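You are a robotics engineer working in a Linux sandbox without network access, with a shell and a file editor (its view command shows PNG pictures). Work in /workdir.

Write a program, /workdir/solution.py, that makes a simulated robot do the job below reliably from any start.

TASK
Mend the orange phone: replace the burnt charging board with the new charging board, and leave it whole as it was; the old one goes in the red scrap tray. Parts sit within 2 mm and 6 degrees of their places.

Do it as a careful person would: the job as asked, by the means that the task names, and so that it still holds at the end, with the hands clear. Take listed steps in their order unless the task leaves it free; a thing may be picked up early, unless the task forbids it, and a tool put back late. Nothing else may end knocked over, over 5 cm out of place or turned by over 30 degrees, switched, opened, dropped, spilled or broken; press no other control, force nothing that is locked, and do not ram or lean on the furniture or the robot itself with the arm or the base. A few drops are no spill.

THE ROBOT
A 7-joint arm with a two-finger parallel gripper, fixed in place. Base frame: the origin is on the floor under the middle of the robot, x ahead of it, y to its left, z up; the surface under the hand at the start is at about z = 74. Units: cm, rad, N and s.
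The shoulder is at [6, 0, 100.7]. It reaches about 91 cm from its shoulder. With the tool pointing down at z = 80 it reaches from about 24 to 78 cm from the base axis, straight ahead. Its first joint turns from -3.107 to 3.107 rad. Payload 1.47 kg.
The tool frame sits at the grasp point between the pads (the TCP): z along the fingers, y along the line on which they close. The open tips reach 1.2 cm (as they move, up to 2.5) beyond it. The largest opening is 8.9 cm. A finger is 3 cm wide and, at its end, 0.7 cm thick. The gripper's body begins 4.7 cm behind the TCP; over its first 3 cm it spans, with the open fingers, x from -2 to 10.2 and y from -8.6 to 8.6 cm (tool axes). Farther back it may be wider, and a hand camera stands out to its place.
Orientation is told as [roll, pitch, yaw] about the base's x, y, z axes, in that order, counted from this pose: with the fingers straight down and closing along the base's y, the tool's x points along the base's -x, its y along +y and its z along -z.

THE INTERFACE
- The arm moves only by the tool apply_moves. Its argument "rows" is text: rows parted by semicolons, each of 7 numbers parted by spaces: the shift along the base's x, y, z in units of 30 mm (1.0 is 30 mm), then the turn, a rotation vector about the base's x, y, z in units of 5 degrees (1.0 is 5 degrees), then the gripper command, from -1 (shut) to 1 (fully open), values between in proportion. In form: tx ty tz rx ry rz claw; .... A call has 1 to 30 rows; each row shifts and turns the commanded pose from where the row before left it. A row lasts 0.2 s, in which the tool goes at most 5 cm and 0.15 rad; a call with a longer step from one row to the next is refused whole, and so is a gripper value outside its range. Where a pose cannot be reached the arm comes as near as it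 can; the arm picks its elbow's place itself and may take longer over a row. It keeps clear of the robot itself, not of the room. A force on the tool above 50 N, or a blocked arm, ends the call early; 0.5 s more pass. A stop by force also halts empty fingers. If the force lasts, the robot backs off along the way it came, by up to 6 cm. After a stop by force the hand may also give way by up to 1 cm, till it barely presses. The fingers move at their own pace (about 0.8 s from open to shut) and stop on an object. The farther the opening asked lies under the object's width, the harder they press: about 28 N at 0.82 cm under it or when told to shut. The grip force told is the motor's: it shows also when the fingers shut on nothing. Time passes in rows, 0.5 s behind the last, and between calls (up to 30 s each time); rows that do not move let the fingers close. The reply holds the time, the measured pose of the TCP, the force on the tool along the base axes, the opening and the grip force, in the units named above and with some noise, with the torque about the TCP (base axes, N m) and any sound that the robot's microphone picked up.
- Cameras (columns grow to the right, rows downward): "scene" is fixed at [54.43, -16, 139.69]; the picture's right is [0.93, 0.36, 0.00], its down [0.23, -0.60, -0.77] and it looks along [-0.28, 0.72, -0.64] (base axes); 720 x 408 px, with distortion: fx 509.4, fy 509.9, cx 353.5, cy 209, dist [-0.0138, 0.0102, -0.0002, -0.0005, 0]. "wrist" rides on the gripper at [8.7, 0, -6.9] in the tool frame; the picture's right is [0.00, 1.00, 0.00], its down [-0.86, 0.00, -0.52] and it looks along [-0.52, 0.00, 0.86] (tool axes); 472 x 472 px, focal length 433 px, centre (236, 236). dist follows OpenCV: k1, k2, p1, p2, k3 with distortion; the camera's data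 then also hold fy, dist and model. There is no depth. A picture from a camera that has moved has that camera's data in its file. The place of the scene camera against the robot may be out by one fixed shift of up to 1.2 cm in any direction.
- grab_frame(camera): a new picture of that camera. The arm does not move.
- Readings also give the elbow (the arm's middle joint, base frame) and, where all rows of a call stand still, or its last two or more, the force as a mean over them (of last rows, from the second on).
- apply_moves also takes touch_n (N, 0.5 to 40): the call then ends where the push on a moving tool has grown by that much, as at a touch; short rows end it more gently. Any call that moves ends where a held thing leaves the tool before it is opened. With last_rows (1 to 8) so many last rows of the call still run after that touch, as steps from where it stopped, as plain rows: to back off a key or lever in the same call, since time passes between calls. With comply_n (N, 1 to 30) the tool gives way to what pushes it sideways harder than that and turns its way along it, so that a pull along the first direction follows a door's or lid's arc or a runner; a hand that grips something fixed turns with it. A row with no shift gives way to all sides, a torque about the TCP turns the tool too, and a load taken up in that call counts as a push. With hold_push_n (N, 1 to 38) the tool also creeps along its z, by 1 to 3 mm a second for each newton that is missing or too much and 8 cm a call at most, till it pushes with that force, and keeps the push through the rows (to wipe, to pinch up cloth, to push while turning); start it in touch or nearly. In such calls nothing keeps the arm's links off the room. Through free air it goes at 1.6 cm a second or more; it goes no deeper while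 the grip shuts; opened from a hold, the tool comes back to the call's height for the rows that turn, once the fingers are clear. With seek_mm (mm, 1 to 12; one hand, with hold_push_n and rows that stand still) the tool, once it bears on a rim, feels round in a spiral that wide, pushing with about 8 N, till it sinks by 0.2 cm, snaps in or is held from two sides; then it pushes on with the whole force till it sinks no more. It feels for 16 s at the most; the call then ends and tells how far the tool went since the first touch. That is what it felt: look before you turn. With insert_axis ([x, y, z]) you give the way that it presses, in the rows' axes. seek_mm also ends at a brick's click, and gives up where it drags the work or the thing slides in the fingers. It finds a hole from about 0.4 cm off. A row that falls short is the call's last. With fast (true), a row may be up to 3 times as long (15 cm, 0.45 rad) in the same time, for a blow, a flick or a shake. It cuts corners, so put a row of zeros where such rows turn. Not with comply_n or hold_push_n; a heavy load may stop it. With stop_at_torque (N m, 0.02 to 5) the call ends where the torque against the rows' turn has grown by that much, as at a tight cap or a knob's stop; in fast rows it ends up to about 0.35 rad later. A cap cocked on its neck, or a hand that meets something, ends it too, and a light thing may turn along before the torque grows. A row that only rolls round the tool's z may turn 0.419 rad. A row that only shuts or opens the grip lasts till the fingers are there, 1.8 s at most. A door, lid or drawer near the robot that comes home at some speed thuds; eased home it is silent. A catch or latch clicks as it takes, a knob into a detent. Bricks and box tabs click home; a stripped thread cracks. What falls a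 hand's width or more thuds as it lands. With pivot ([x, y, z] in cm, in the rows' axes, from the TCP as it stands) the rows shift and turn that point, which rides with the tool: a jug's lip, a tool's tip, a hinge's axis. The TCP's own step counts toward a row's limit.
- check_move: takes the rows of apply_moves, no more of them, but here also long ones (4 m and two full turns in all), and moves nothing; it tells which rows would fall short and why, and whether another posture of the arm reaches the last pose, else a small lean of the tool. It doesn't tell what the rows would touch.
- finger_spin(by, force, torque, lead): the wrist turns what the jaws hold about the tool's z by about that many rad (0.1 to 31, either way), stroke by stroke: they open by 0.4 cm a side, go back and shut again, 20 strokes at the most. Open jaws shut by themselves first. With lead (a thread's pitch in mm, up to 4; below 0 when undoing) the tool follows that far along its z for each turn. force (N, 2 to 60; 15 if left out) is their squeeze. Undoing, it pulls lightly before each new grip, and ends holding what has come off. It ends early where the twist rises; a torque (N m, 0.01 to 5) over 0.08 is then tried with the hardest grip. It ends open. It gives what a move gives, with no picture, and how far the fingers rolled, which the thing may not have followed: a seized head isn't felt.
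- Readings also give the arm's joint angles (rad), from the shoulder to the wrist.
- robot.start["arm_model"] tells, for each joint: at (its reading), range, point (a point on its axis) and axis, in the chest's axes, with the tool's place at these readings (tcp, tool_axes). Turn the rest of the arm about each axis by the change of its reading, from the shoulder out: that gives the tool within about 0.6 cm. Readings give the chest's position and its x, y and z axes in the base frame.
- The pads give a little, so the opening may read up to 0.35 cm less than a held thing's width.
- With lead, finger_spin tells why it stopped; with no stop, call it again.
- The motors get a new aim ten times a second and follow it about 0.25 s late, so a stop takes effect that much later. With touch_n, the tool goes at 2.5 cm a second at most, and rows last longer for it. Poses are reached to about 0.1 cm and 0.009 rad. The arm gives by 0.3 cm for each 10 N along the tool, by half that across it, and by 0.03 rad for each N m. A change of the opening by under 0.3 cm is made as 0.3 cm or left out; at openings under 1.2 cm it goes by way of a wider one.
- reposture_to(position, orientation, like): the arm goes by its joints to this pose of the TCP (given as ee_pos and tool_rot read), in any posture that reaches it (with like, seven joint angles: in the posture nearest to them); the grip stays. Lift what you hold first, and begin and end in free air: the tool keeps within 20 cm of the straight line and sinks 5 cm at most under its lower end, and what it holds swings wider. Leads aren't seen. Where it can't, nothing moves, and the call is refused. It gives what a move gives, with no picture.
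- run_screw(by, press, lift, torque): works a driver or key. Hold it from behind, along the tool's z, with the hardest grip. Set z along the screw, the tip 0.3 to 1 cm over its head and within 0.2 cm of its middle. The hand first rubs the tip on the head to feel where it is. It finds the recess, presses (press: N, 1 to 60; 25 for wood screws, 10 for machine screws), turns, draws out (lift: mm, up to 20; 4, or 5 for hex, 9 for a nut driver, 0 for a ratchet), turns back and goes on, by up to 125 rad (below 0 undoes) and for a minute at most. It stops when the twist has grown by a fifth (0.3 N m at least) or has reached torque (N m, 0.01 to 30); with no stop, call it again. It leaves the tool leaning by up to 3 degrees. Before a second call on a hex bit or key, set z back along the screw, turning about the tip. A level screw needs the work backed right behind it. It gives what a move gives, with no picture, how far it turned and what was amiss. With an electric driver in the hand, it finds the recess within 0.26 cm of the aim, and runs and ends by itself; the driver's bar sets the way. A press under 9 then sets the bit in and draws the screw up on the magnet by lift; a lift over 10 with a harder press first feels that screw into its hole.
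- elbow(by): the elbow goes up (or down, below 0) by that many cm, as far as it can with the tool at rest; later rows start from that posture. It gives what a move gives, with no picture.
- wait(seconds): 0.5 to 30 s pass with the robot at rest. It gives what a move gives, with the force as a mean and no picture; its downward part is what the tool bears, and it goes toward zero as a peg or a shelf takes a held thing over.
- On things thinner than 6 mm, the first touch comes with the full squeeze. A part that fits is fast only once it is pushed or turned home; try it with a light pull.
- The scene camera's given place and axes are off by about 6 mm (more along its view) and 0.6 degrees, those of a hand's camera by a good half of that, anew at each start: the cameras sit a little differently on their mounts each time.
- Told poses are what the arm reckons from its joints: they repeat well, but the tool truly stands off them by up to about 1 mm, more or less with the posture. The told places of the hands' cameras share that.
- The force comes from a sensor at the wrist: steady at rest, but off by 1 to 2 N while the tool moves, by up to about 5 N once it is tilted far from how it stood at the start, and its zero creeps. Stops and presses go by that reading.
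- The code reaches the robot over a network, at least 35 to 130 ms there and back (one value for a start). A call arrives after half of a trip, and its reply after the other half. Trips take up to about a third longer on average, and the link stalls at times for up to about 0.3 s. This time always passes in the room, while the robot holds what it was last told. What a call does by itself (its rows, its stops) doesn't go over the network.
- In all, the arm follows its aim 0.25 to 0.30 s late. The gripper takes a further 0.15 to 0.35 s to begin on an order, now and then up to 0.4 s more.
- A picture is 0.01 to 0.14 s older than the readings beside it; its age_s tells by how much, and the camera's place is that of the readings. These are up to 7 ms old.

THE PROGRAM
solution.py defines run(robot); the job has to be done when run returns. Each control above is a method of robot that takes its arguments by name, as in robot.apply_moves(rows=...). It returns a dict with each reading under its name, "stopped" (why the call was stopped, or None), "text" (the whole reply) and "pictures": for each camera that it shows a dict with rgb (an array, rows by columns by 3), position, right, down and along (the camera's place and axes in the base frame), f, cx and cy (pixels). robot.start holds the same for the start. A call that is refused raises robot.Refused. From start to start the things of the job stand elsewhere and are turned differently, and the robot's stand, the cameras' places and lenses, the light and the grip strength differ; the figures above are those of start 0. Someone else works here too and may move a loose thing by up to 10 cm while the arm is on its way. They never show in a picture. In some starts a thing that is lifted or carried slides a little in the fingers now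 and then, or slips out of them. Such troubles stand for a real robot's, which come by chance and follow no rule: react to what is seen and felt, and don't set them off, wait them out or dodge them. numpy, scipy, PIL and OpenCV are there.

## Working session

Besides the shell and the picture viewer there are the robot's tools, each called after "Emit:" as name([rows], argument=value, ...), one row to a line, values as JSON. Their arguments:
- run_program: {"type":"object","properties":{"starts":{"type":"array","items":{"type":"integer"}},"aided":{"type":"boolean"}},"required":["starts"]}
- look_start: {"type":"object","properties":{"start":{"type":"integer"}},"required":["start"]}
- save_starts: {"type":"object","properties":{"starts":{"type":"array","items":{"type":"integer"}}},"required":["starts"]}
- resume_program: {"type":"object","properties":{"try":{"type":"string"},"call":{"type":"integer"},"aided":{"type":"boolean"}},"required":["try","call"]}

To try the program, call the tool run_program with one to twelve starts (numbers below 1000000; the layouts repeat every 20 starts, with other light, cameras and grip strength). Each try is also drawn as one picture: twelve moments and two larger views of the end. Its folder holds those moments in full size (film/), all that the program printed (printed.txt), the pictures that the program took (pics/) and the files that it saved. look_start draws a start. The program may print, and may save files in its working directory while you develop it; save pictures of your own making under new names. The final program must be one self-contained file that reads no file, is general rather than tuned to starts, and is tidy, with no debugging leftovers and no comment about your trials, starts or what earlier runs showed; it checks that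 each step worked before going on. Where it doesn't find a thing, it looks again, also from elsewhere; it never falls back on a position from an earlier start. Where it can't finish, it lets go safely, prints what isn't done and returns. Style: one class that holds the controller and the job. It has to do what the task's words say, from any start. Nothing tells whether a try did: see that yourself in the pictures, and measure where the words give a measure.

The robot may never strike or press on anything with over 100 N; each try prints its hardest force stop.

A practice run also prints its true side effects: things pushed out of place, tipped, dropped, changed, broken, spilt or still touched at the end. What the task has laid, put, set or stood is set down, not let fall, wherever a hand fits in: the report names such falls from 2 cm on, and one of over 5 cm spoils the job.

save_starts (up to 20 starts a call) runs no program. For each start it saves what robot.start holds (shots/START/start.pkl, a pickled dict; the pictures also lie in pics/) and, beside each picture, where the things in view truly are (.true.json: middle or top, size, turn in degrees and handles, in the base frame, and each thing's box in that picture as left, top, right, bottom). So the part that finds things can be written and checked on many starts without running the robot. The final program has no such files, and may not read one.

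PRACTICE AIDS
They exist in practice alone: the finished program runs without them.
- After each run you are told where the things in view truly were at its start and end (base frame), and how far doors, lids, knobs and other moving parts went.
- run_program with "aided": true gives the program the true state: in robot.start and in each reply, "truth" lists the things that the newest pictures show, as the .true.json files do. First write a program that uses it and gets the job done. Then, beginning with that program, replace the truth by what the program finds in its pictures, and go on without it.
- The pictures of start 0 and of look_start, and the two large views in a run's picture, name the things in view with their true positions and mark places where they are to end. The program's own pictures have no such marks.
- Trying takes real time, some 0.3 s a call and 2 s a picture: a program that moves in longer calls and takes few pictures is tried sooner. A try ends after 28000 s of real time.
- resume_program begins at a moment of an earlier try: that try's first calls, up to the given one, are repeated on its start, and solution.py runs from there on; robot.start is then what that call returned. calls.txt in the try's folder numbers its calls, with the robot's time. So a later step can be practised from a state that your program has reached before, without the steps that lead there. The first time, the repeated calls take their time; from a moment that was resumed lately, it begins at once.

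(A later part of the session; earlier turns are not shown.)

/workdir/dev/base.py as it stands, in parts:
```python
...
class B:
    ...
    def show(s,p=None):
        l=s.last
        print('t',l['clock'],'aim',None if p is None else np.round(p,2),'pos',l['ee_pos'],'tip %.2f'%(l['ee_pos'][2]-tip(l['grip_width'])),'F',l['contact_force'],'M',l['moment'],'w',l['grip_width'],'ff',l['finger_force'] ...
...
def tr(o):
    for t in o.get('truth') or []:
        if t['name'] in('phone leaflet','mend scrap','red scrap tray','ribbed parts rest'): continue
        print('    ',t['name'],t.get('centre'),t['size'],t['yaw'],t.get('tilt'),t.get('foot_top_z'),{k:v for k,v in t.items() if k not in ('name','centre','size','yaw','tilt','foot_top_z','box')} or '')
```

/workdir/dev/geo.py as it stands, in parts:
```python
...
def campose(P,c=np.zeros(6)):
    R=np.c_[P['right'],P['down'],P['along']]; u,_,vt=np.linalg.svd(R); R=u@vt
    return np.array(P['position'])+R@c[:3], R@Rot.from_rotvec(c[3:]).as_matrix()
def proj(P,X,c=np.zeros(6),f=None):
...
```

View /workdir/pics/a.png

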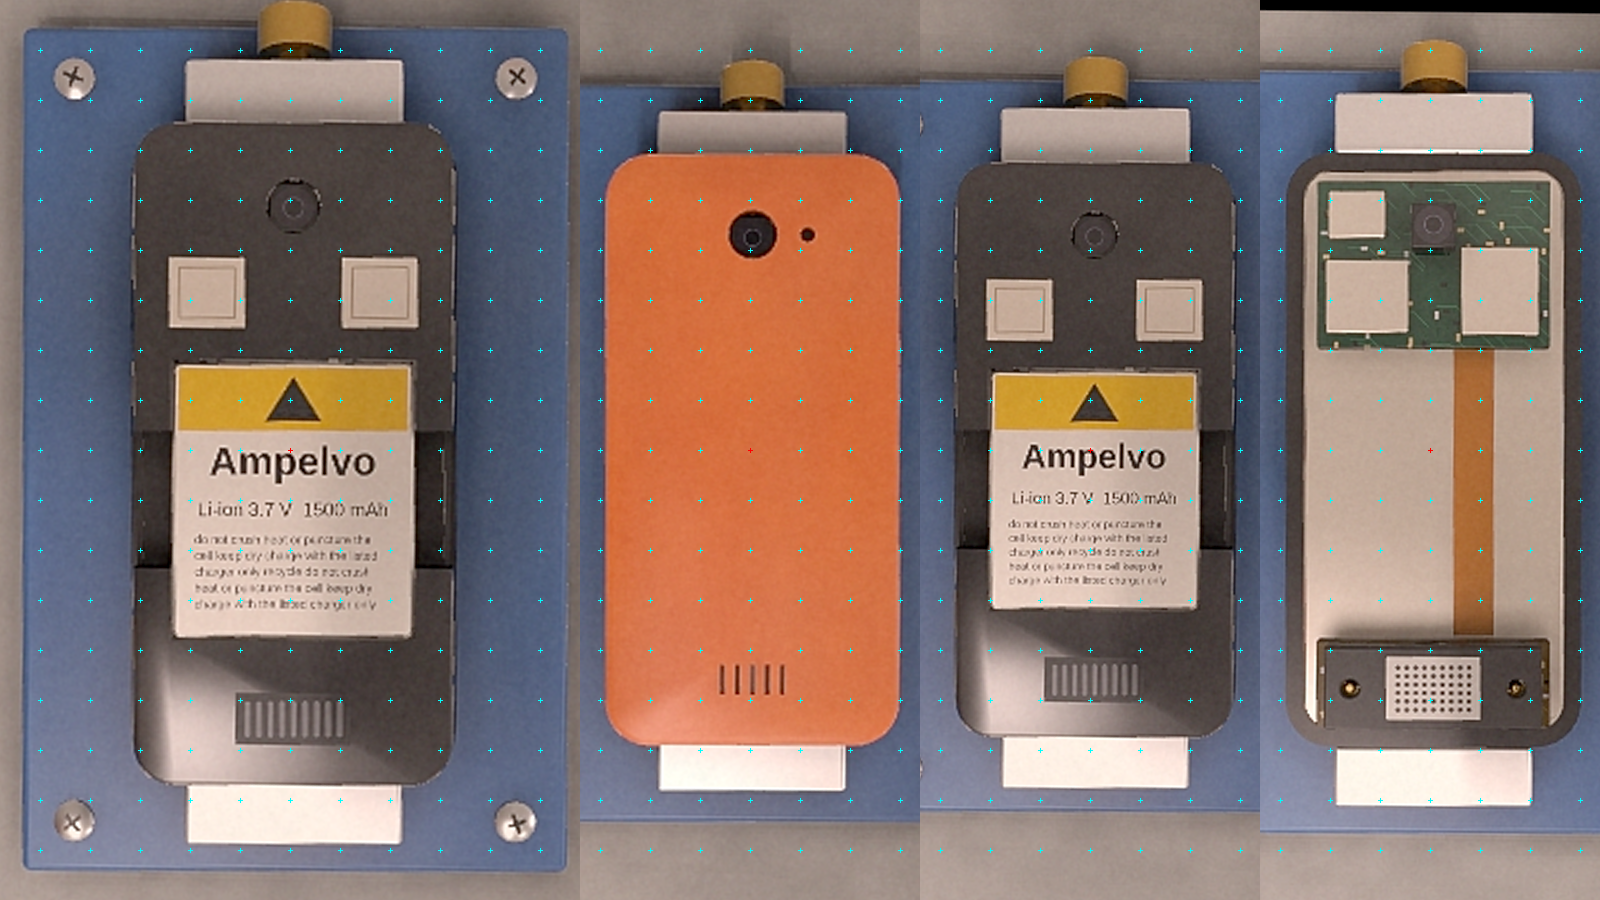

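View /workdir/pics/b.png

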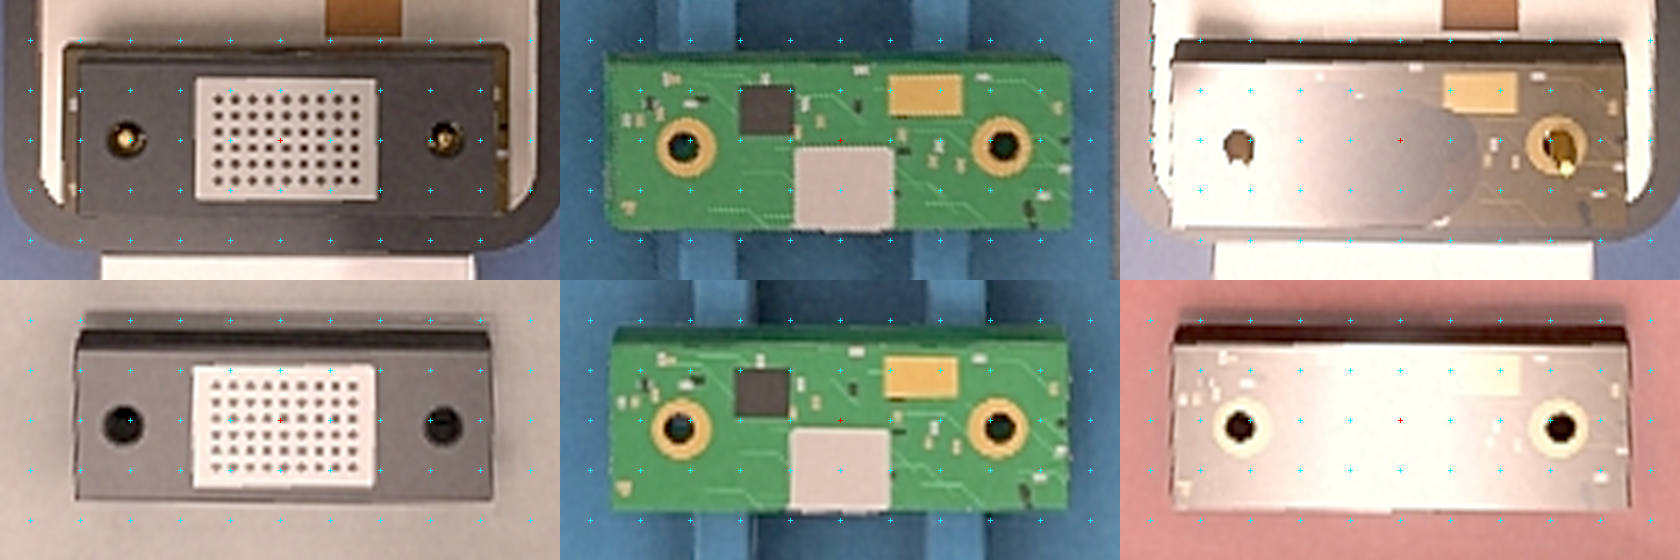

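```bash
cd /workdir; python3 -c "
import pickle
for i in range(20):
    d=pickle.load(open(f'shots/{i}/start.pkl','rb')); p=d['pictures']['scene']; print(i,p.get('model'),p.get('dist'),p['f'],p.get('fy'),'dist' in d['pictures']['wrist'],d['joint angles'],d['grip_width'])
" | cut -c1-170
cat > dev/vision.py <<'EOF'
"""Mends the orange phone: swaps its burnt charging board for the new one.

The phone is opened from the top down (back cover, inner frame with the battery in it,
loudspeaker, burnt board) and built up again in the leaflet's order. Things are found by
fitting their coloured edges to pictures. Units: cm, rad, N. A pose is a 4 x 4 matrix; a
thing's own frame has its origin in the middle of its underside, x towards the phone's top
end and z up.
"""
from collections import namedtuple

import cv2
import numpy as np
from scipy.spatial.transform import Rotation

# ---------------------------------------------------------------- geometry


def pose_of(x=0.0, y=0.0, z=0.0, rx=0.0, ry=0.0, rz=0.0):
    """The pose with this position and this rotation vector."""
    pose = np.eye(4)
    pose[:3, :3] = Rotation.from_rotvec([rx, ry, rz]).as_matrix()
    pose[:3, 3] = x, y, z
    return pose


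def vector_of(pose):
    """The position and the rotation vector of a pose, as six numbers."""
    return np.r_[pose[:3, 3], Rotation.from_matrix(pose[:3, :3]).as_rotvec()]


def offset(origin, pose):
    """Where a pose lies as seen from another, as six numbers."""
    return vector_of(np.linalg.inv(origin) @ pose)


def place(pose, points):
    """Points of a pose's own frame, told in the outer frame."""
    return np.asarray(points, float) @ pose[:3, :3].T + pose[:3, 3]


def yaw_of(pose):
    return np.arctan2(pose[1, 0], pose[0, 0])


def tilt_of(pose):
    return np.arccos(min(1.0, abs(pose[2, 2])))


def level(pose, z=None):
    """The pose without its tilt, and at height z if that is given."""
    return pose_of(pose[0, 3], pose[1, 3], pose[2, 3] if z is None else z, rz=yaw_of(pose))


def wrap(angle):
    return (angle + np.pi) % (2 * np.pi) - np.pi


def tip_reach(opening):
    """How far the fingertips stand beyond the TCP; the fingers swing on 5.5 cm links."""
    return np.sqrt(5.5 ** 2 - (opening / 2 - 0.89) ** 2) - 2.99


# ---------------------------------------------------------------- what things look like

# A tint is the way in which the colour (r, g, b) changes from outside a shape to inside it.
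LIGHT = np.array([0.33, 0.33, 0.33])
ORANGE = np.array([0.8, -0.3, -0.5])
RED = np.array([1.0, -0.6, -0.4])
YELLOW = np.array([0.5, 0.3, -0.8])
GREEN = np.array([-0.6, 1.3, -0.7])
BLUE = np.array([-0.9, 0.0, 0.9])

Edges = namedtuple("Edges", "points normals walls tints")
Thing = namedtuple("Thing", "name length width height edges")


def patch(tint, x, y, z, length, width, corner=0.0, wall=0.0, step=0.2):
    """Edge points round a level rectangle with round corners, and the wall below its rim."""
    points, normals = [], []
    half = np.array([length, width]) / 2 - corner
    for quarter in range(4):
        angle = quarter * np.pi / 2
        out = np.array([np.cos(angle), np.sin(angle)])
        along = np.array([-out[1], out[0]])
        depth, span = abs(out @ half), abs(along @ half)
        count = int(round(2 * span / step))
        for share in (np.arange(count) + 0.5) / max(count, 1):
            points.append(out * (depth + corner) + along * span * (2 * share - 1))
            normals.append(out)
        count = max(2, int(round(corner * np.pi / 2 / step))) if corner else 0
        for share in (np.arange(count) + 0.5) / max(count, 1):
            normal = out * np.cos(share * np.pi / 2) + along * np.sin(share * np.pi / 2)
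            points.append(out * depth + along * span + corner * normal)
            normals.append(normal)
    count = len(points)
    return Edges(np.c_[np.array(points) + (x, y), np.full(count, z)], np.c_[normals, np.zeros(count)],
                 np.full(count, wall), np.tile(tint, (count, 1)))


def disc(tint, x, y, z, diameter, step=0.15):
    return patch(tint, x, y, z, diameter, diameter, corner=diameter / 2, step=step)


def thing(name, length, width, height, *shapes):
    return Thing(name, length, width, height, Edges(*(np.concatenate(field) for field in zip(*shapes))))


PIN_Y = (-1.6, 1.6)
JIG = thing(
    "jig", 16.8, 10.8, 0.8,
    patch(BLUE, 0, 0, 0.77, 16.8, 10.8, corner=0.1, wall=0.74, step=0.6),
    *(disc(-BLUE, x, y, 0.84, 0.82) for x in (-7.4, 7.4) for y in (-4.4, 4.4)))
COVER = thing(
    "back cover", 11.9, 5.9, 1.08,
    patch(ORANGE, 0, 0, 1.04, 11.9, 5.9, corner=0.85, wall=1.0, step=0.35),
    disc(-ORANGE, 4.33, 0, 1.08, 0.98), disc(-ORANGE, 4.33, -1.1, 1.08, 0.3))
FRAME = thing(
    "inner frame", 11.6, 5.6, 0.93,
    patch(-LIGHT, 0, 0, 0.9, 11.6, 5.6, corner=0.7, wall=0.88, step=0.6),
    *(patch(LIGHT, 2.8, y, 0.94, 1.2, 1.3, step=0.25) for y in (-1.5, 1.5)),
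    patch(LIGHT, -0.8, 0, 0.93, 4.75, 4.15, step=0.5), patch(YELLOW, 0.97, 0, 0.93, 1.1, 4.0, step=0.3))
SPEAKER = thing(
    "loudspeaker", 1.56, 4.2, 0.36,
    patch(-LIGHT, 0, 0, 0.36, 1.56, 4.2, wall=0.36), patch(LIGHT, 0, 0, 0.36, 1.22, 1.8, step=0.15),
    *(disc(-LIGHT, 0, y, 0.36, 0.38, step=0.1) for y in PIN_Y))
BOARD = thing(
    "new charging board", 1.7, 4.6, 0.32,
    patch(GREEN, 0, 0, 0.32, 1.7, 4.6, wall=0.32, step=0.25), patch(LIGHT, -0.425, 0, 0.33, 0.85, 1.0, step=0.15),
    patch(YELLOW + LIGHT, 0.5, -0.82, 0.32, 0.4, 0.73, step=0.15), patch(-GREEN, 0.34, 0.78, 0.33, 0.48, 0.52),
    *(disc(YELLOW + LIGHT, 0, y, 0.32, 0.6) for y in PIN_Y), *(disc(-LIGHT, 0, y, 0.32, 0.32) for y in PIN_Y))
BURNT = thing(
    "burnt charging board", 1.7, 4.6, 0.32,
    patch(-LIGHT, 0, 0, 0.32, 1.7, 4.6, wall=0.32), patch(YELLOW + LIGHT, 0.5, -0.82, 0.32, 0.4, 0.73, step=0.15),
    *(disc(YELLOW + LIGHT, 0, y, 0.32, 0.6) for y in PIN_Y), *(disc(-LIGHT, 0, y, 0.32, 0.32) for y in PIN_Y))
TRAY = thing("scrap tray", 8.0, 11.0, 2.5, patch(RED, 0, 0, 2.45, 8.0, 11.0, corner=0.7, wall=2.4, step=0.4))

# ---------------------------------------------------------------- pictures

View = namedtuple("View", "image pose focal centre dist clear")
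Fit = namedtuple("Fit", "pose quality shown")


def view_of(picture):
    """A picture with its camera's pose and lens; 'clear' marks the pixels that may be used."""
    pose = np.eye(4)
    pose[:3, :3] = Rotation.from_matrix(np.c_[picture["right"], picture["down"], picture["along"]]).as_matrix()
    pose[:3, 3] = picture["position"]
    image = cv2.GaussianBlur(np.asarray(picture["rgb"], np.float32), (0, 0), 0.7)
    return View(image, pose, np.array([picture["f"], picture.get("fy", picture["f"])]),
                np.array([picture["cx"], picture["cy"]]) - 0.5, np.array(picture.get("dist", np.zeros(5))),
                np.ones(image.shape[:2], np.float32))


def project(view, points):
    """The pixels at which points of the base frame show."""
    local = (points - view.pose[:3, 3]) @ view.pose[:3, :3]
    flat = local[..., :2] / np.maximum(local[..., 2:], 0.1)
    radius = np.minimum((flat ** 2).sum(-1, keepdims=True), 1.0)
    return flat * (1 + view.dist[0] * radius + view.dist[1] * radius ** 2) * view.focal + view.centre


def sample(image, pixels, border=cv2.BORDER_CONSTANT):
    return cv2.remap(image, np.clip(pixels, -1e4, 1e4).astype(np.float32), None, cv2.INTER_LINEAR, borderMode=border)


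def top_view(view, pose, half_length, half_width, cell):
    """The picture laid onto a pose's x-y plane (columns along x, rows along y), and its usable part."""
    x, y = np.meshgrid(np.arange(-half_length, half_length, cell), np.arange(-half_width, half_width, cell))
    pixels = project(view, place(pose, np.dstack([x, y, np.zeros_like(x)])))
    pixel_size = np.linalg.norm(view.pose[:3, 3] - pose[:3, 3]) / view.focal[0]
    image = cv2.GaussianBlur(view.image, (0, 0), max(0.3, 0.4 * cell / pixel_size))
    return sample(image, pixels, cv2.BORDER_REPLICATE), sample(view.clear, pixels) > 0.99


def candidates(item, view, spot, radius, count=6):
    """Level poses near a spot (x, y and the height it lies on) whose edges suit the picture best."""
    size = max(item.length, item.width)
    cell = size / 45
    plane = pose_of(spot[0], spot[1], spot[2] + item.height)
    half = radius + size / 2
    image, clear = top_view(view, plane, half, half, cell)
    image = cv2.GaussianBlur(image, (0, 0), 0.8)
    brightness = image.mean(2) + 20
    tints, tint_of = np.unique(item.edges.tints, axis=0, return_inverse=True)
    margin = int(0.6 * size / cell) + 2
    fields = []
    for tint in tints:
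        signal = (image @ tint).astype(np.float32)
        slope = np.dstack([cv2.Sobel(signal, -1, 1, 0), cv2.Sobel(signal, -1, 0, 1)]) / (-8 * brightness[..., None])
        slope *= (clear / (np.linalg.norm(slope, axis=2) + 0.03))[..., None]
        fields.append(np.pad(slope.astype(np.float32), ((margin, margin), (margin, margin), (0, 0))))
    towards = view.pose[:3, 3] - plane[:3, 3]
    rows, columns = clear.shape
    scores = []
    yaws = np.radians(np.arange(0, 360, 5))
    for yaw in yaws:
        turn = pose_of(rz=yaw)
        points, normals = place(turn, item.edges.points), place(turn, item.edges.normals)
        drop = item.edges.walls * (normals @ towards > 0)
        cells = (points[:, :2] + np.outer(drop / towards[2], towards[:2])) / cell
        cells = np.clip(np.round(cells).astype(int) + margin, 0, 2 * margin)
        score = np.zeros((rows, columns), np.float32)
        for (column, row), normal, index in zip(cells, normals.astype(np.float32), tint_of.ravel()):
            window = fields[index][row:row + rows, column:column + columns]
            score += window[..., 0] * normal[0] + window[..., 1] * normal[1]
        scores.append(score)
    scores = np.array(scores)
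    found = []
    for _ in range(count):
        turn, row, column = np.unravel_index(np.argmax(scores), scores.shape)
        found.append(pose_of(spot[0] - half + column * cell, spot[1] - half + row * cell, spot[2], rz=yaws[turn]))
        near = (turn + np.arange(-5, 6)) % len(yaws)
        scores[near, max(row - 10, 0):row + 11, max(column - 10, 0):column + 11] = -np.inf
    return found


def match_edges(item, view, pose, reach):
    """Looks for each edge point across its edge, up to reach pixels away.

    Gives the points (in the thing's frame), the pixels found, the edge normals in the picture,
    which points were found, and which are in sight at all.
    """
    edges = item.edges
    eye = place(np.linalg.inv(pose), view.pose[:3, 3])
    facing = ((eye - edges.points) * edges.normals).sum(1) > 0
    points = edges.points - np.outer(edges.walls * facing, [0, 0, 1])
    pixels = project(view, place(pose, points))
    along = project(view, place(pose, points + 0.01 * np.cross([0, 0, 1], edges.normals))) - pixels
    along /= np.linalg.norm(along, axis=1, keepdims=True) + 1e-9
    across = along[:, ::-1] * (1, -1)
    outward = project(view, place(pose, points + 0.01 * edges.normals)) - pixels
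    across *= np.sign((across * outward).sum(1, keepdims=True))
    steps = np.arange(-reach - 1.5, reach + 1.6, 0.5)
    line = pixels[:, None] + steps[None, :, None] * across[:, None]
    colours = sum(sample(view.image, line + side * along[:, None], cv2.BORDER_REPLICATE) for side in (-1, 0, 1)) / 3
    signal = (colours * edges.tints[:, None]).sum(2)
    slope = (signal[:, :-4] - signal[:, 4:]) / (colours.mean((1, 2))[:, None] + 20)
    steps = steps[2:-2]
    peaks = (slope[:, 1:-1] >= slope[:, :-2]) & (slope[:, 1:-1] >= slope[:, 2:])
    best = 1 + np.argmax(peaks * slope[:, 1:-1] * (1 - 0.6 * (steps[1:-1] / reach) ** 2), axis=1)
    index = np.arange(len(points))
    before, strength, after = slope[index, best - 1], slope[index, best], slope[index, best + 1]
    shift = steps[best] + 0.25 * np.clip((before - after) / np.minimum(before - 2 * strength + after, -1e-6), -1, 1)
    in_sight = sample(view.clear, pixels[None])[0] > 0.99
    found = in_sight & peaks[index, best - 1] & (strength > 0.06)
    return points, pixels + shift[:, None] * across, across, found, in_sight


def fit(item, views, guess, slack, mount_slack=None, reaches=(8, 5, 3, 2, 2)):
    """Refines a thing's pose in one or more views.

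    slack tells how far it may lie from the guess (three shifts and three turns in its own
    frame). With mount_slack the camera's error on its mount is fitted too, and returned.
    """
    spread = np.r_[slack, np.full(6, 1e-9) if mount_slack is None else mount_slack]
    free = np.flatnonzero(spread > 1e-6)
    state = np.zeros(12)

    def scene(values):
        mount = pose_of(*values[6:])
        return guess @ pose_of(*values[:6]), [view._replace(pose=view.pose @ mount) for view in views]

    def misses(values, matches):
        pose, seen = scene(values)
        return np.concatenate([((project(view, place(pose, points)) - pixels) * across).sum(1)
                               for view, (points, pixels, across, _, _) in zip(seen, matches)])

    for reach in reaches:
        pose, seen = scene(state)
        matches = [match_edges(item, view, pose, reach) for view in seen]
        found, in_sight = (np.concatenate([match[k] for match in matches]) for k in (3, 4))
        miss = misses(state, matches)
        slopes = np.array([(misses(state + 1e-4 * np.eye(12)[k], matches) - miss) / 1e-4 for k in free]).T
        change = np.zeros(len(free))
        for _ in range(5):
            weights = found / (1 + ((miss + slopes @ change) / (0.3 * reach)) ** 2)
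            prior = 4.0 / spread[free] ** 2
            change = -np.linalg.solve(slopes.T * weights @ slopes + np.diag(prior),
                                      slopes.T * weights @ miss + prior * state[free])
        state[free] += change
        miss = miss + slopes @ change
    quality = (found & (np.abs(miss) < 1.0)).sum() / max(in_sight.sum(), 0.35 * len(in_sight))
    result = Fit(scene(state)[0], quality, in_sight.mean())
    return result if mount_slack is None else (result, pose_of(*state[6:]))


def mask_fingers(view, tool, opening):
    """The view without the pixels that the fingers cover."""
    clear = view.clear.copy()
    tip = tip_reach(opening)
    for side in (-1, 1):
        for thickness, end in ((0.85, tip + 0.05), (1.8, tip - 1.4)):
            corners = [(x, side * (opening / 2 + y), z) for x in (-1.6, 1.6) for y in (-0.08, thickness)
                       for z in (end, tip - 6)]
            cv2.fillConvexPoly(clear, cv2.convexHull(project(view, place(tool, corners)).astype(np.int32)), 0)
    return view._replace(clear=clear)
EOF
cat > dev/vt.py <<'EOF'
import sys,pickle,time,glob; sys.path.insert(0,'dev')
from vision import *
def toolpose(P):
    T=np.eye(4); T[:3,:3]=Rotation.from_euler('xyz',P['tool_rot']).as_matrix()@np.diag([-1.,1,-1]); T[:3,3]=P['ee_pos']; return T
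def load(f,mount=np.eye(4)):
    P=pickle.load(open(f,'rb')); v=view_of(P); v=v._replace(pose=v.pose@mount)
    return mask_fingers(v,toolpose(P),P['w'])
def draw(item,v,pose,sc=2,im=None):
    if im is None:
        im=np.clip(v.image*(0.6+0.4*v.clear[...,None])+40*(1-v.clear[...,None]),0,255).astype(np.uint8)[...,::-1].copy(); im=cv2.resize(im,None,fx=sc,fy=sc,interpolation=cv2.INTER_CUBIC)
    pts,px,ac,found,ins=match_edges(item,v,pose,2)
    p=project(v,place(pose,pts)); miss=((p-px)*ac).sum(1)
    for q,f,m,i in zip(p,found,miss,ins):
        if i: cv2.circle(im,tuple(np.round((q+0.5)*sc-0.5).astype(int)),1,(0,255,0) if f and abs(m)<1 else (0,0,255),-1)
    return im
def s(F): 
    v=vector_of(F.pose); return f'{v[:3].round(3)} yaw {np.degrees(yaw_of(F.pose)):.2f} tilt {np.degrees(tilt_of(F.pose)):.1f} q {F.quality:.2f} shown {F.shown:.2f}'
if __name__=='__main__':
    fs=['002_start7/ph0','002_start7/ph2','004_start7/ph0','004_start7/in0','004_start7/in2','004_start7/cgrip','003_start7/held']
    V=[load(f'runs/{f}.pkl') for f in fs]
    t=time.time(); F,M=fit(JIG,V,pose_of(47,14,74),[1,1,0.02,0,0,0.1],[.5,.5,.5,.01,.01,.01],reaches=(24,16,10,6,4,2,2)); print(s(F),vector_of(M).round(4),time.time()-t)
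    np.save('dev/m7.npy',M)
    T=[('004_start7/ph0',COVER,(47,14,76.55)),('004_start7/cover',COVER,(44,28,74)),('004_start7/cgrip',COVER,(47,14,76.55)),('004_start7/in0',FRAME,(47,14,76.55)),('007_start7/f3',FRAME,(33,22,74)),('006_start7/f1',FRAME,(47,14,76.55)),
       ('008_start7/t0',SPEAKER,(33,12,74)),('007_start7/s1',SPEAKER,(42,14,76.97)),('007_start7/s4',SPEAKER,(42,14,76.97)),('002_start7/bd',BOARD,(43,1,75.1)),('008_start7/t6',BOARD,(43,1,75.1)),('009_start7/t8',BOARD,(42,14,77.9)),('010_start7/u0',BOARD,(42,14,76.65)),
       ('007_start7/s5',BURNT,(42,14,76.65)),('008_start7/t3',BURNT,(51,41,74.4)),('008_start7/t3',TRAY,(51,41,74))]
    ims=[]
    for f,item,spot in T:
        v=load(f'runs/{f}.pkl',M); t=time.time()
        C=candidates(item,v,spot,8); t1=time.time()-t
        Fs=[fit(item,[v],c,[1,1,0.02,0,0,0.2]) for c in C]
        B=max(Fs,key=lambda F:F.quality)
        B2=fit(item,[v],B.pose,[1,1,1,.2,.2,.2],reaches=(3,2,2))
        print(f,item.name,s(B),[round(float(F.quality),2) for F in Fs],'%.1f %.1f'%(t1,time.time()-t)); print('      free',s(B2))
        ims.append(draw(item,v,B.pose,1))
    cv2.imwrite('pics/a.png',np.vstack([np.hstack(ims[i:i+4]) for i in range(0,16,4)]))
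EOF
python3 dev/vt.py
```

```text
0 radial [-0.0138  0.0102 -0.0002 -0.0005  0.    ] 509.4 509.9 False [0.932, -0.164, 0.005, 2.124, 0.002, 1.182, -2.204] 8.88
1 radial [-0.0138  0.0102 -0.0002 -0.0005  0.    ] 550.2 550.7 False [-0.682, -0.3, 0.284, 2.019, 0.084, 1.414, 2.717] 8.89
2 radial [-0.0138  0.0102 -0.0002 -0.0005  0.    ] 482.2 482.7 False [1.6, 0.066, 0.007, 1.632, 0.0, 1.443, -1.534] 8.88
3 radial [-0.0138  0.0102 -0.0002 -0.0005  0.    ] 550.2 550.7 False [0.951, -0.108, 0.007, 1.817, 0.002, 1.433, -2.185] 8.88
4 radial [-0.0138  0.0102 -0.0002 -0.0005  0.    ] 550.2 550.7 False [1.513, -0.564, -1.028, 2.135, -0.489, 1.351, -2.464] 8.88
5 radial [-0.0138  0.0102 -0.0002 -0.0005  0.    ] 550.2 550.7 False [0.684, 0.031, 0.038, 1.848, -0.002, 1.26, -2.417] 8.87
6 radial [-0.0138  0.0102 -0.0002 -0.0005  0.    ] 550.2 550.7 False [0.688, -0.15, -0.099, 1.953, -0.016, 1.337, -2.55] 8.88
7 radial [-0.0138  0.0102 -0.0002 -0.0005  0.    ] 550.2 550.7 False [1.286, -0.586, -0.691, 2.22, -0.367, 1.408, -2.395] 8.88
8 radial [-0.0138  0.0102 -0.0002 -0.0005  0.    ] 550.2 550.7 False [0.541, 0.016, 0.054, 1.864, -0.002, 1.26, -2.548] 8.88
9 radial [-0.0138  0.0102 -0.0002 -0.0005  0.    ] 550.2 550.7 False [1.34, -0.344, -0.749, 2.059, -0.239, 1.347, -2.466] 8.88
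10 radial [-0.0138  0.0102 -0.0002 -0.0005  0.    ] 550.2 550.7 False [0.737, 0.03, 0.019, 1.787, 0.0, 1.325, -2.386] 8.89
11 radial [-0.0138  0.0102 -0.0002 -0.0005  0.    ] 502.3 502.8 False [1.122, -0.407, 0.009, 2.218, 0.003, 1.33, -2.014] 8.88
12 radial [-0.0138  0.0102 -0.0002 -0.0005  0.    ] 550.2 550.7 False [0.66, 0.026, 0.038, 1.829, -0.002, 1.286, -2.445] 8.88
13 radial [-0.0138  0.0102 -0.0002 -0.0005  0.    ] 510.2 510.7 False [1.546, -0.536, -1.035, 2.164, -0.473, 1.304, -2.428] 8.88
14 radial [-0.0138  0.0102 -0.0002 -0.0005  0.    ] 507.5 508.0 False [1.29, -0.054, 0.003, 1.962, 0.0, 1.234, -1.848] 8.88
15 radial [-0.0138  0.0102 -0.0002 -0.0005  0.    ] 550.2 550.7 False [1.23, -0.473, -0.003, 2.398, -0.002, 1.216, -1.913] 8.89
16 radial [-0.0138  0.0102 -0.0002 -0.0005  0.    ] 550.2 550.7 False [0.981, -0.681, -0.646, 2.15, -0.387, 1.566, -2.69] 8.88
17 radial [-0.0138  0.0102 -0.0002 -0.0005  0.    ] 550.2 550.7 False [0.698, 0.019, 0.007, 1.957, 0.0, 1.168, -2.436] 8.87
18 radial [-0.0138  0.0102 -0.0002 -0.0005  0.    ] 494.9 495.4 False [1.768, 0.175, 0.03, 1.682, -0.003, 1.286, -1.342] 8.89
19 radial [-0.0138  0.0102 -0.0002 -0.0005  0.    ] 550.2 550.7 False [0.646, -0.051, 0.003, 1.85, 0.0, 1.346, -2.494] 8.88
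[46.986 13.957 74.002] yaw 0.12 tilt 0.0 q 0.67 shown 0.91 [ 0.0892 -0.5107 -0.0383 -0.0073  0.0027  0.0079] 0.06008625030517578
004_start7/ph0 back cover [46.988 13.957 76.539] yaw 0.17 tilt 0.0 q 0.80 shown 1.00 [0.8, 0.59, 0.11, 0.38, 0.38, 0.3] 0.1 0.2
      free [46.941 13.958 76.381] yaw 0.13 tilt 0.3 q 0.96 shown 1.00
004_start7/cover back cover [43.969 27.965 73.989] yaw 0.05 tilt 0.0 q 0.74 shown 1.00 [0.74, 0.56, 0.31, 0.31, 0.29, 0.29] 0.1 0.1
      free [43.915 27.955 73.813] yaw 0.09 tilt 0.2 q 0.99 shown 1.00
004_start7/cgrip back cover [46.991 14.008 76.549] yaw -0.19 tilt 0.0 q 0.57 shown 0.63 [0.57, 0.0, 0.26, 0.07, 0.27, 0.08] 0.1 0.2
      free [46.968 13.982 76.424] yaw 0.43 tilt 1.8 q 0.73 shown 0.65
004_start7/in0 inner frame [47.016 13.971 76.541] yaw 0.14 tilt 0.0 q 0.69 shown 1.00 [0.69, 0.27, 0.2, 0.23, 0.14, 0.23] 0.2 0.2
      free [46.929 13.964 76.392] yaw 0.19 tilt 0.2 q 0.85 shown 1.00
007_start7/f3 inner frame [32.979 21.968 73.993] yaw 0.45 tilt 0.0 q 0.55 shown 1.00 [0.55, 0.23, 0.2, 0.18, 0.16, 0.1] 0.2 0.2
      free [32.847 21.983 73.784] yaw 0.10 tilt 0.1 q 0.75 shown 1.00
006_start7/f1 inner frame [47.024 13.98  76.537] yaw 0.08 tilt 0.0 q 0.59 shown 0.84 [0.59, 0.31, 0.2, 0.22, 0.12, 0.18] 0.2 0.2
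      free [46.94  13.973 76.439] yaw 0.19 tilt 0.4 q 0.76 shown 0.85
008_start7/t0 loudspeaker [33.066 11.965 73.998] yaw 180.00 tilt 0.0 q 1.00 shown 1.00 [1.0, 1.0, 0.25, 0.25, 0.13, 0.13] 0.4 0.5
      free [33.047 11.967 73.961] yaw 179.84 tilt 1.2 q 1.00 shown 1.00
007_start7/s1 loudspeaker [42.418 13.983 76.964] yaw -0.01 tilt 0.0 q 0.84 shown 1.00 [0.84, 0.84, 0.16, 0.16, 0.25, 0.25] 0.4 0.4
      free [42.357 13.981 76.892] yaw 0.28 tilt 1.4 q 0.98 shown 1.00
007_start7/s4 loudspeaker [42.435 14.012 76.967] yaw -0.39 tilt 0.0 q 0.85 shown 0.84 [0.85, 0.85, 0.17, 0.17, 0.24, 0.24] 0.4 0.4
      free [42.393 14.013 76.925] yaw -0.34 tilt 1.1 q 0.87 shown 0.84
002_start7/bd new charging board [43.44   1.185 75.096] yaw 129.18 tilt 0.0 q 0.80 shown 1.00 [0.8, 0.54, 0.23, 0.21, 0.23, 0.21] 0.4 0.4
      free [43.551  1.177 74.927] yaw 129.34 tilt 0.5 q 0.82 shown 1.00
008_start7/t6 new charging board [43.431  1.152 75.096] yaw 129.25 tilt 0.0 q 0.92 shown 1.00 [0.92, 0.68, 0.23, 0.25, 0.22, 0.23] 0.4 0.4
      free [43.483  1.085 74.961] yaw 129.15 tilt 1.2 q 0.96 shown 1.00
009_start7/t8 new charging board [42.282 13.981 77.898] yaw 1.15 tilt 0.0 q 0.66 shown 0.87 [0.66, 0.25, 0.2, 0.13, 0.08, 0.21] 0.4 0.4
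      free [42.223 13.983 77.849] yaw 0.02 tilt 1.8 q 0.72 shown 0.87
010_start7/u0 new charging board [42.437 13.941 76.647] yaw 0.07 tilt 0.0 q 0.60 shown 1.00 [0.6, 0.27, 0.22, 0.2, 0.22, 0.23] 0.4 0.4
      free [42.273 13.93  76.437] yaw 0.08 tilt 0.5 q 0.65 shown 1.00
007_start7/s5 burnt charging board [42.374 14.025 76.648] yaw 0.10 tilt 0.0 q 0.65 shown 1.00 [0.65, 0.26, 0.53, 0.29, 0.25, 0.3] 0.3 0.4
      free [42.261 14.023 76.592] yaw -0.49 tilt 8.1 q 0.81 shown 1.00
008_start7/t3 burnt charging board [52.362 35.298 74.4  ] yaw -86.71 tilt 0.0 q 0.24 shown 1.00 [0.19, 0.15, 0.24, 0.12, 0.2, 0.16] 0.3 0.4
      free [52.421 35.353 74.57 ] yaw -86.92 tilt 0.8 q 0.27 shown 1.00
008_start7/t3 scrap tray [49.08  39.368 74.   ] yaw 93.05 tilt 0.0 q 0.42 shown 0.83 [0.21, 0.21, 0.42, 0.42, 0.2, 0.2] 0.1 0.1
      free [49.091 39.447 74.167] yaw 92.59 tilt 1.6 q 0.41 shown 0.83
```

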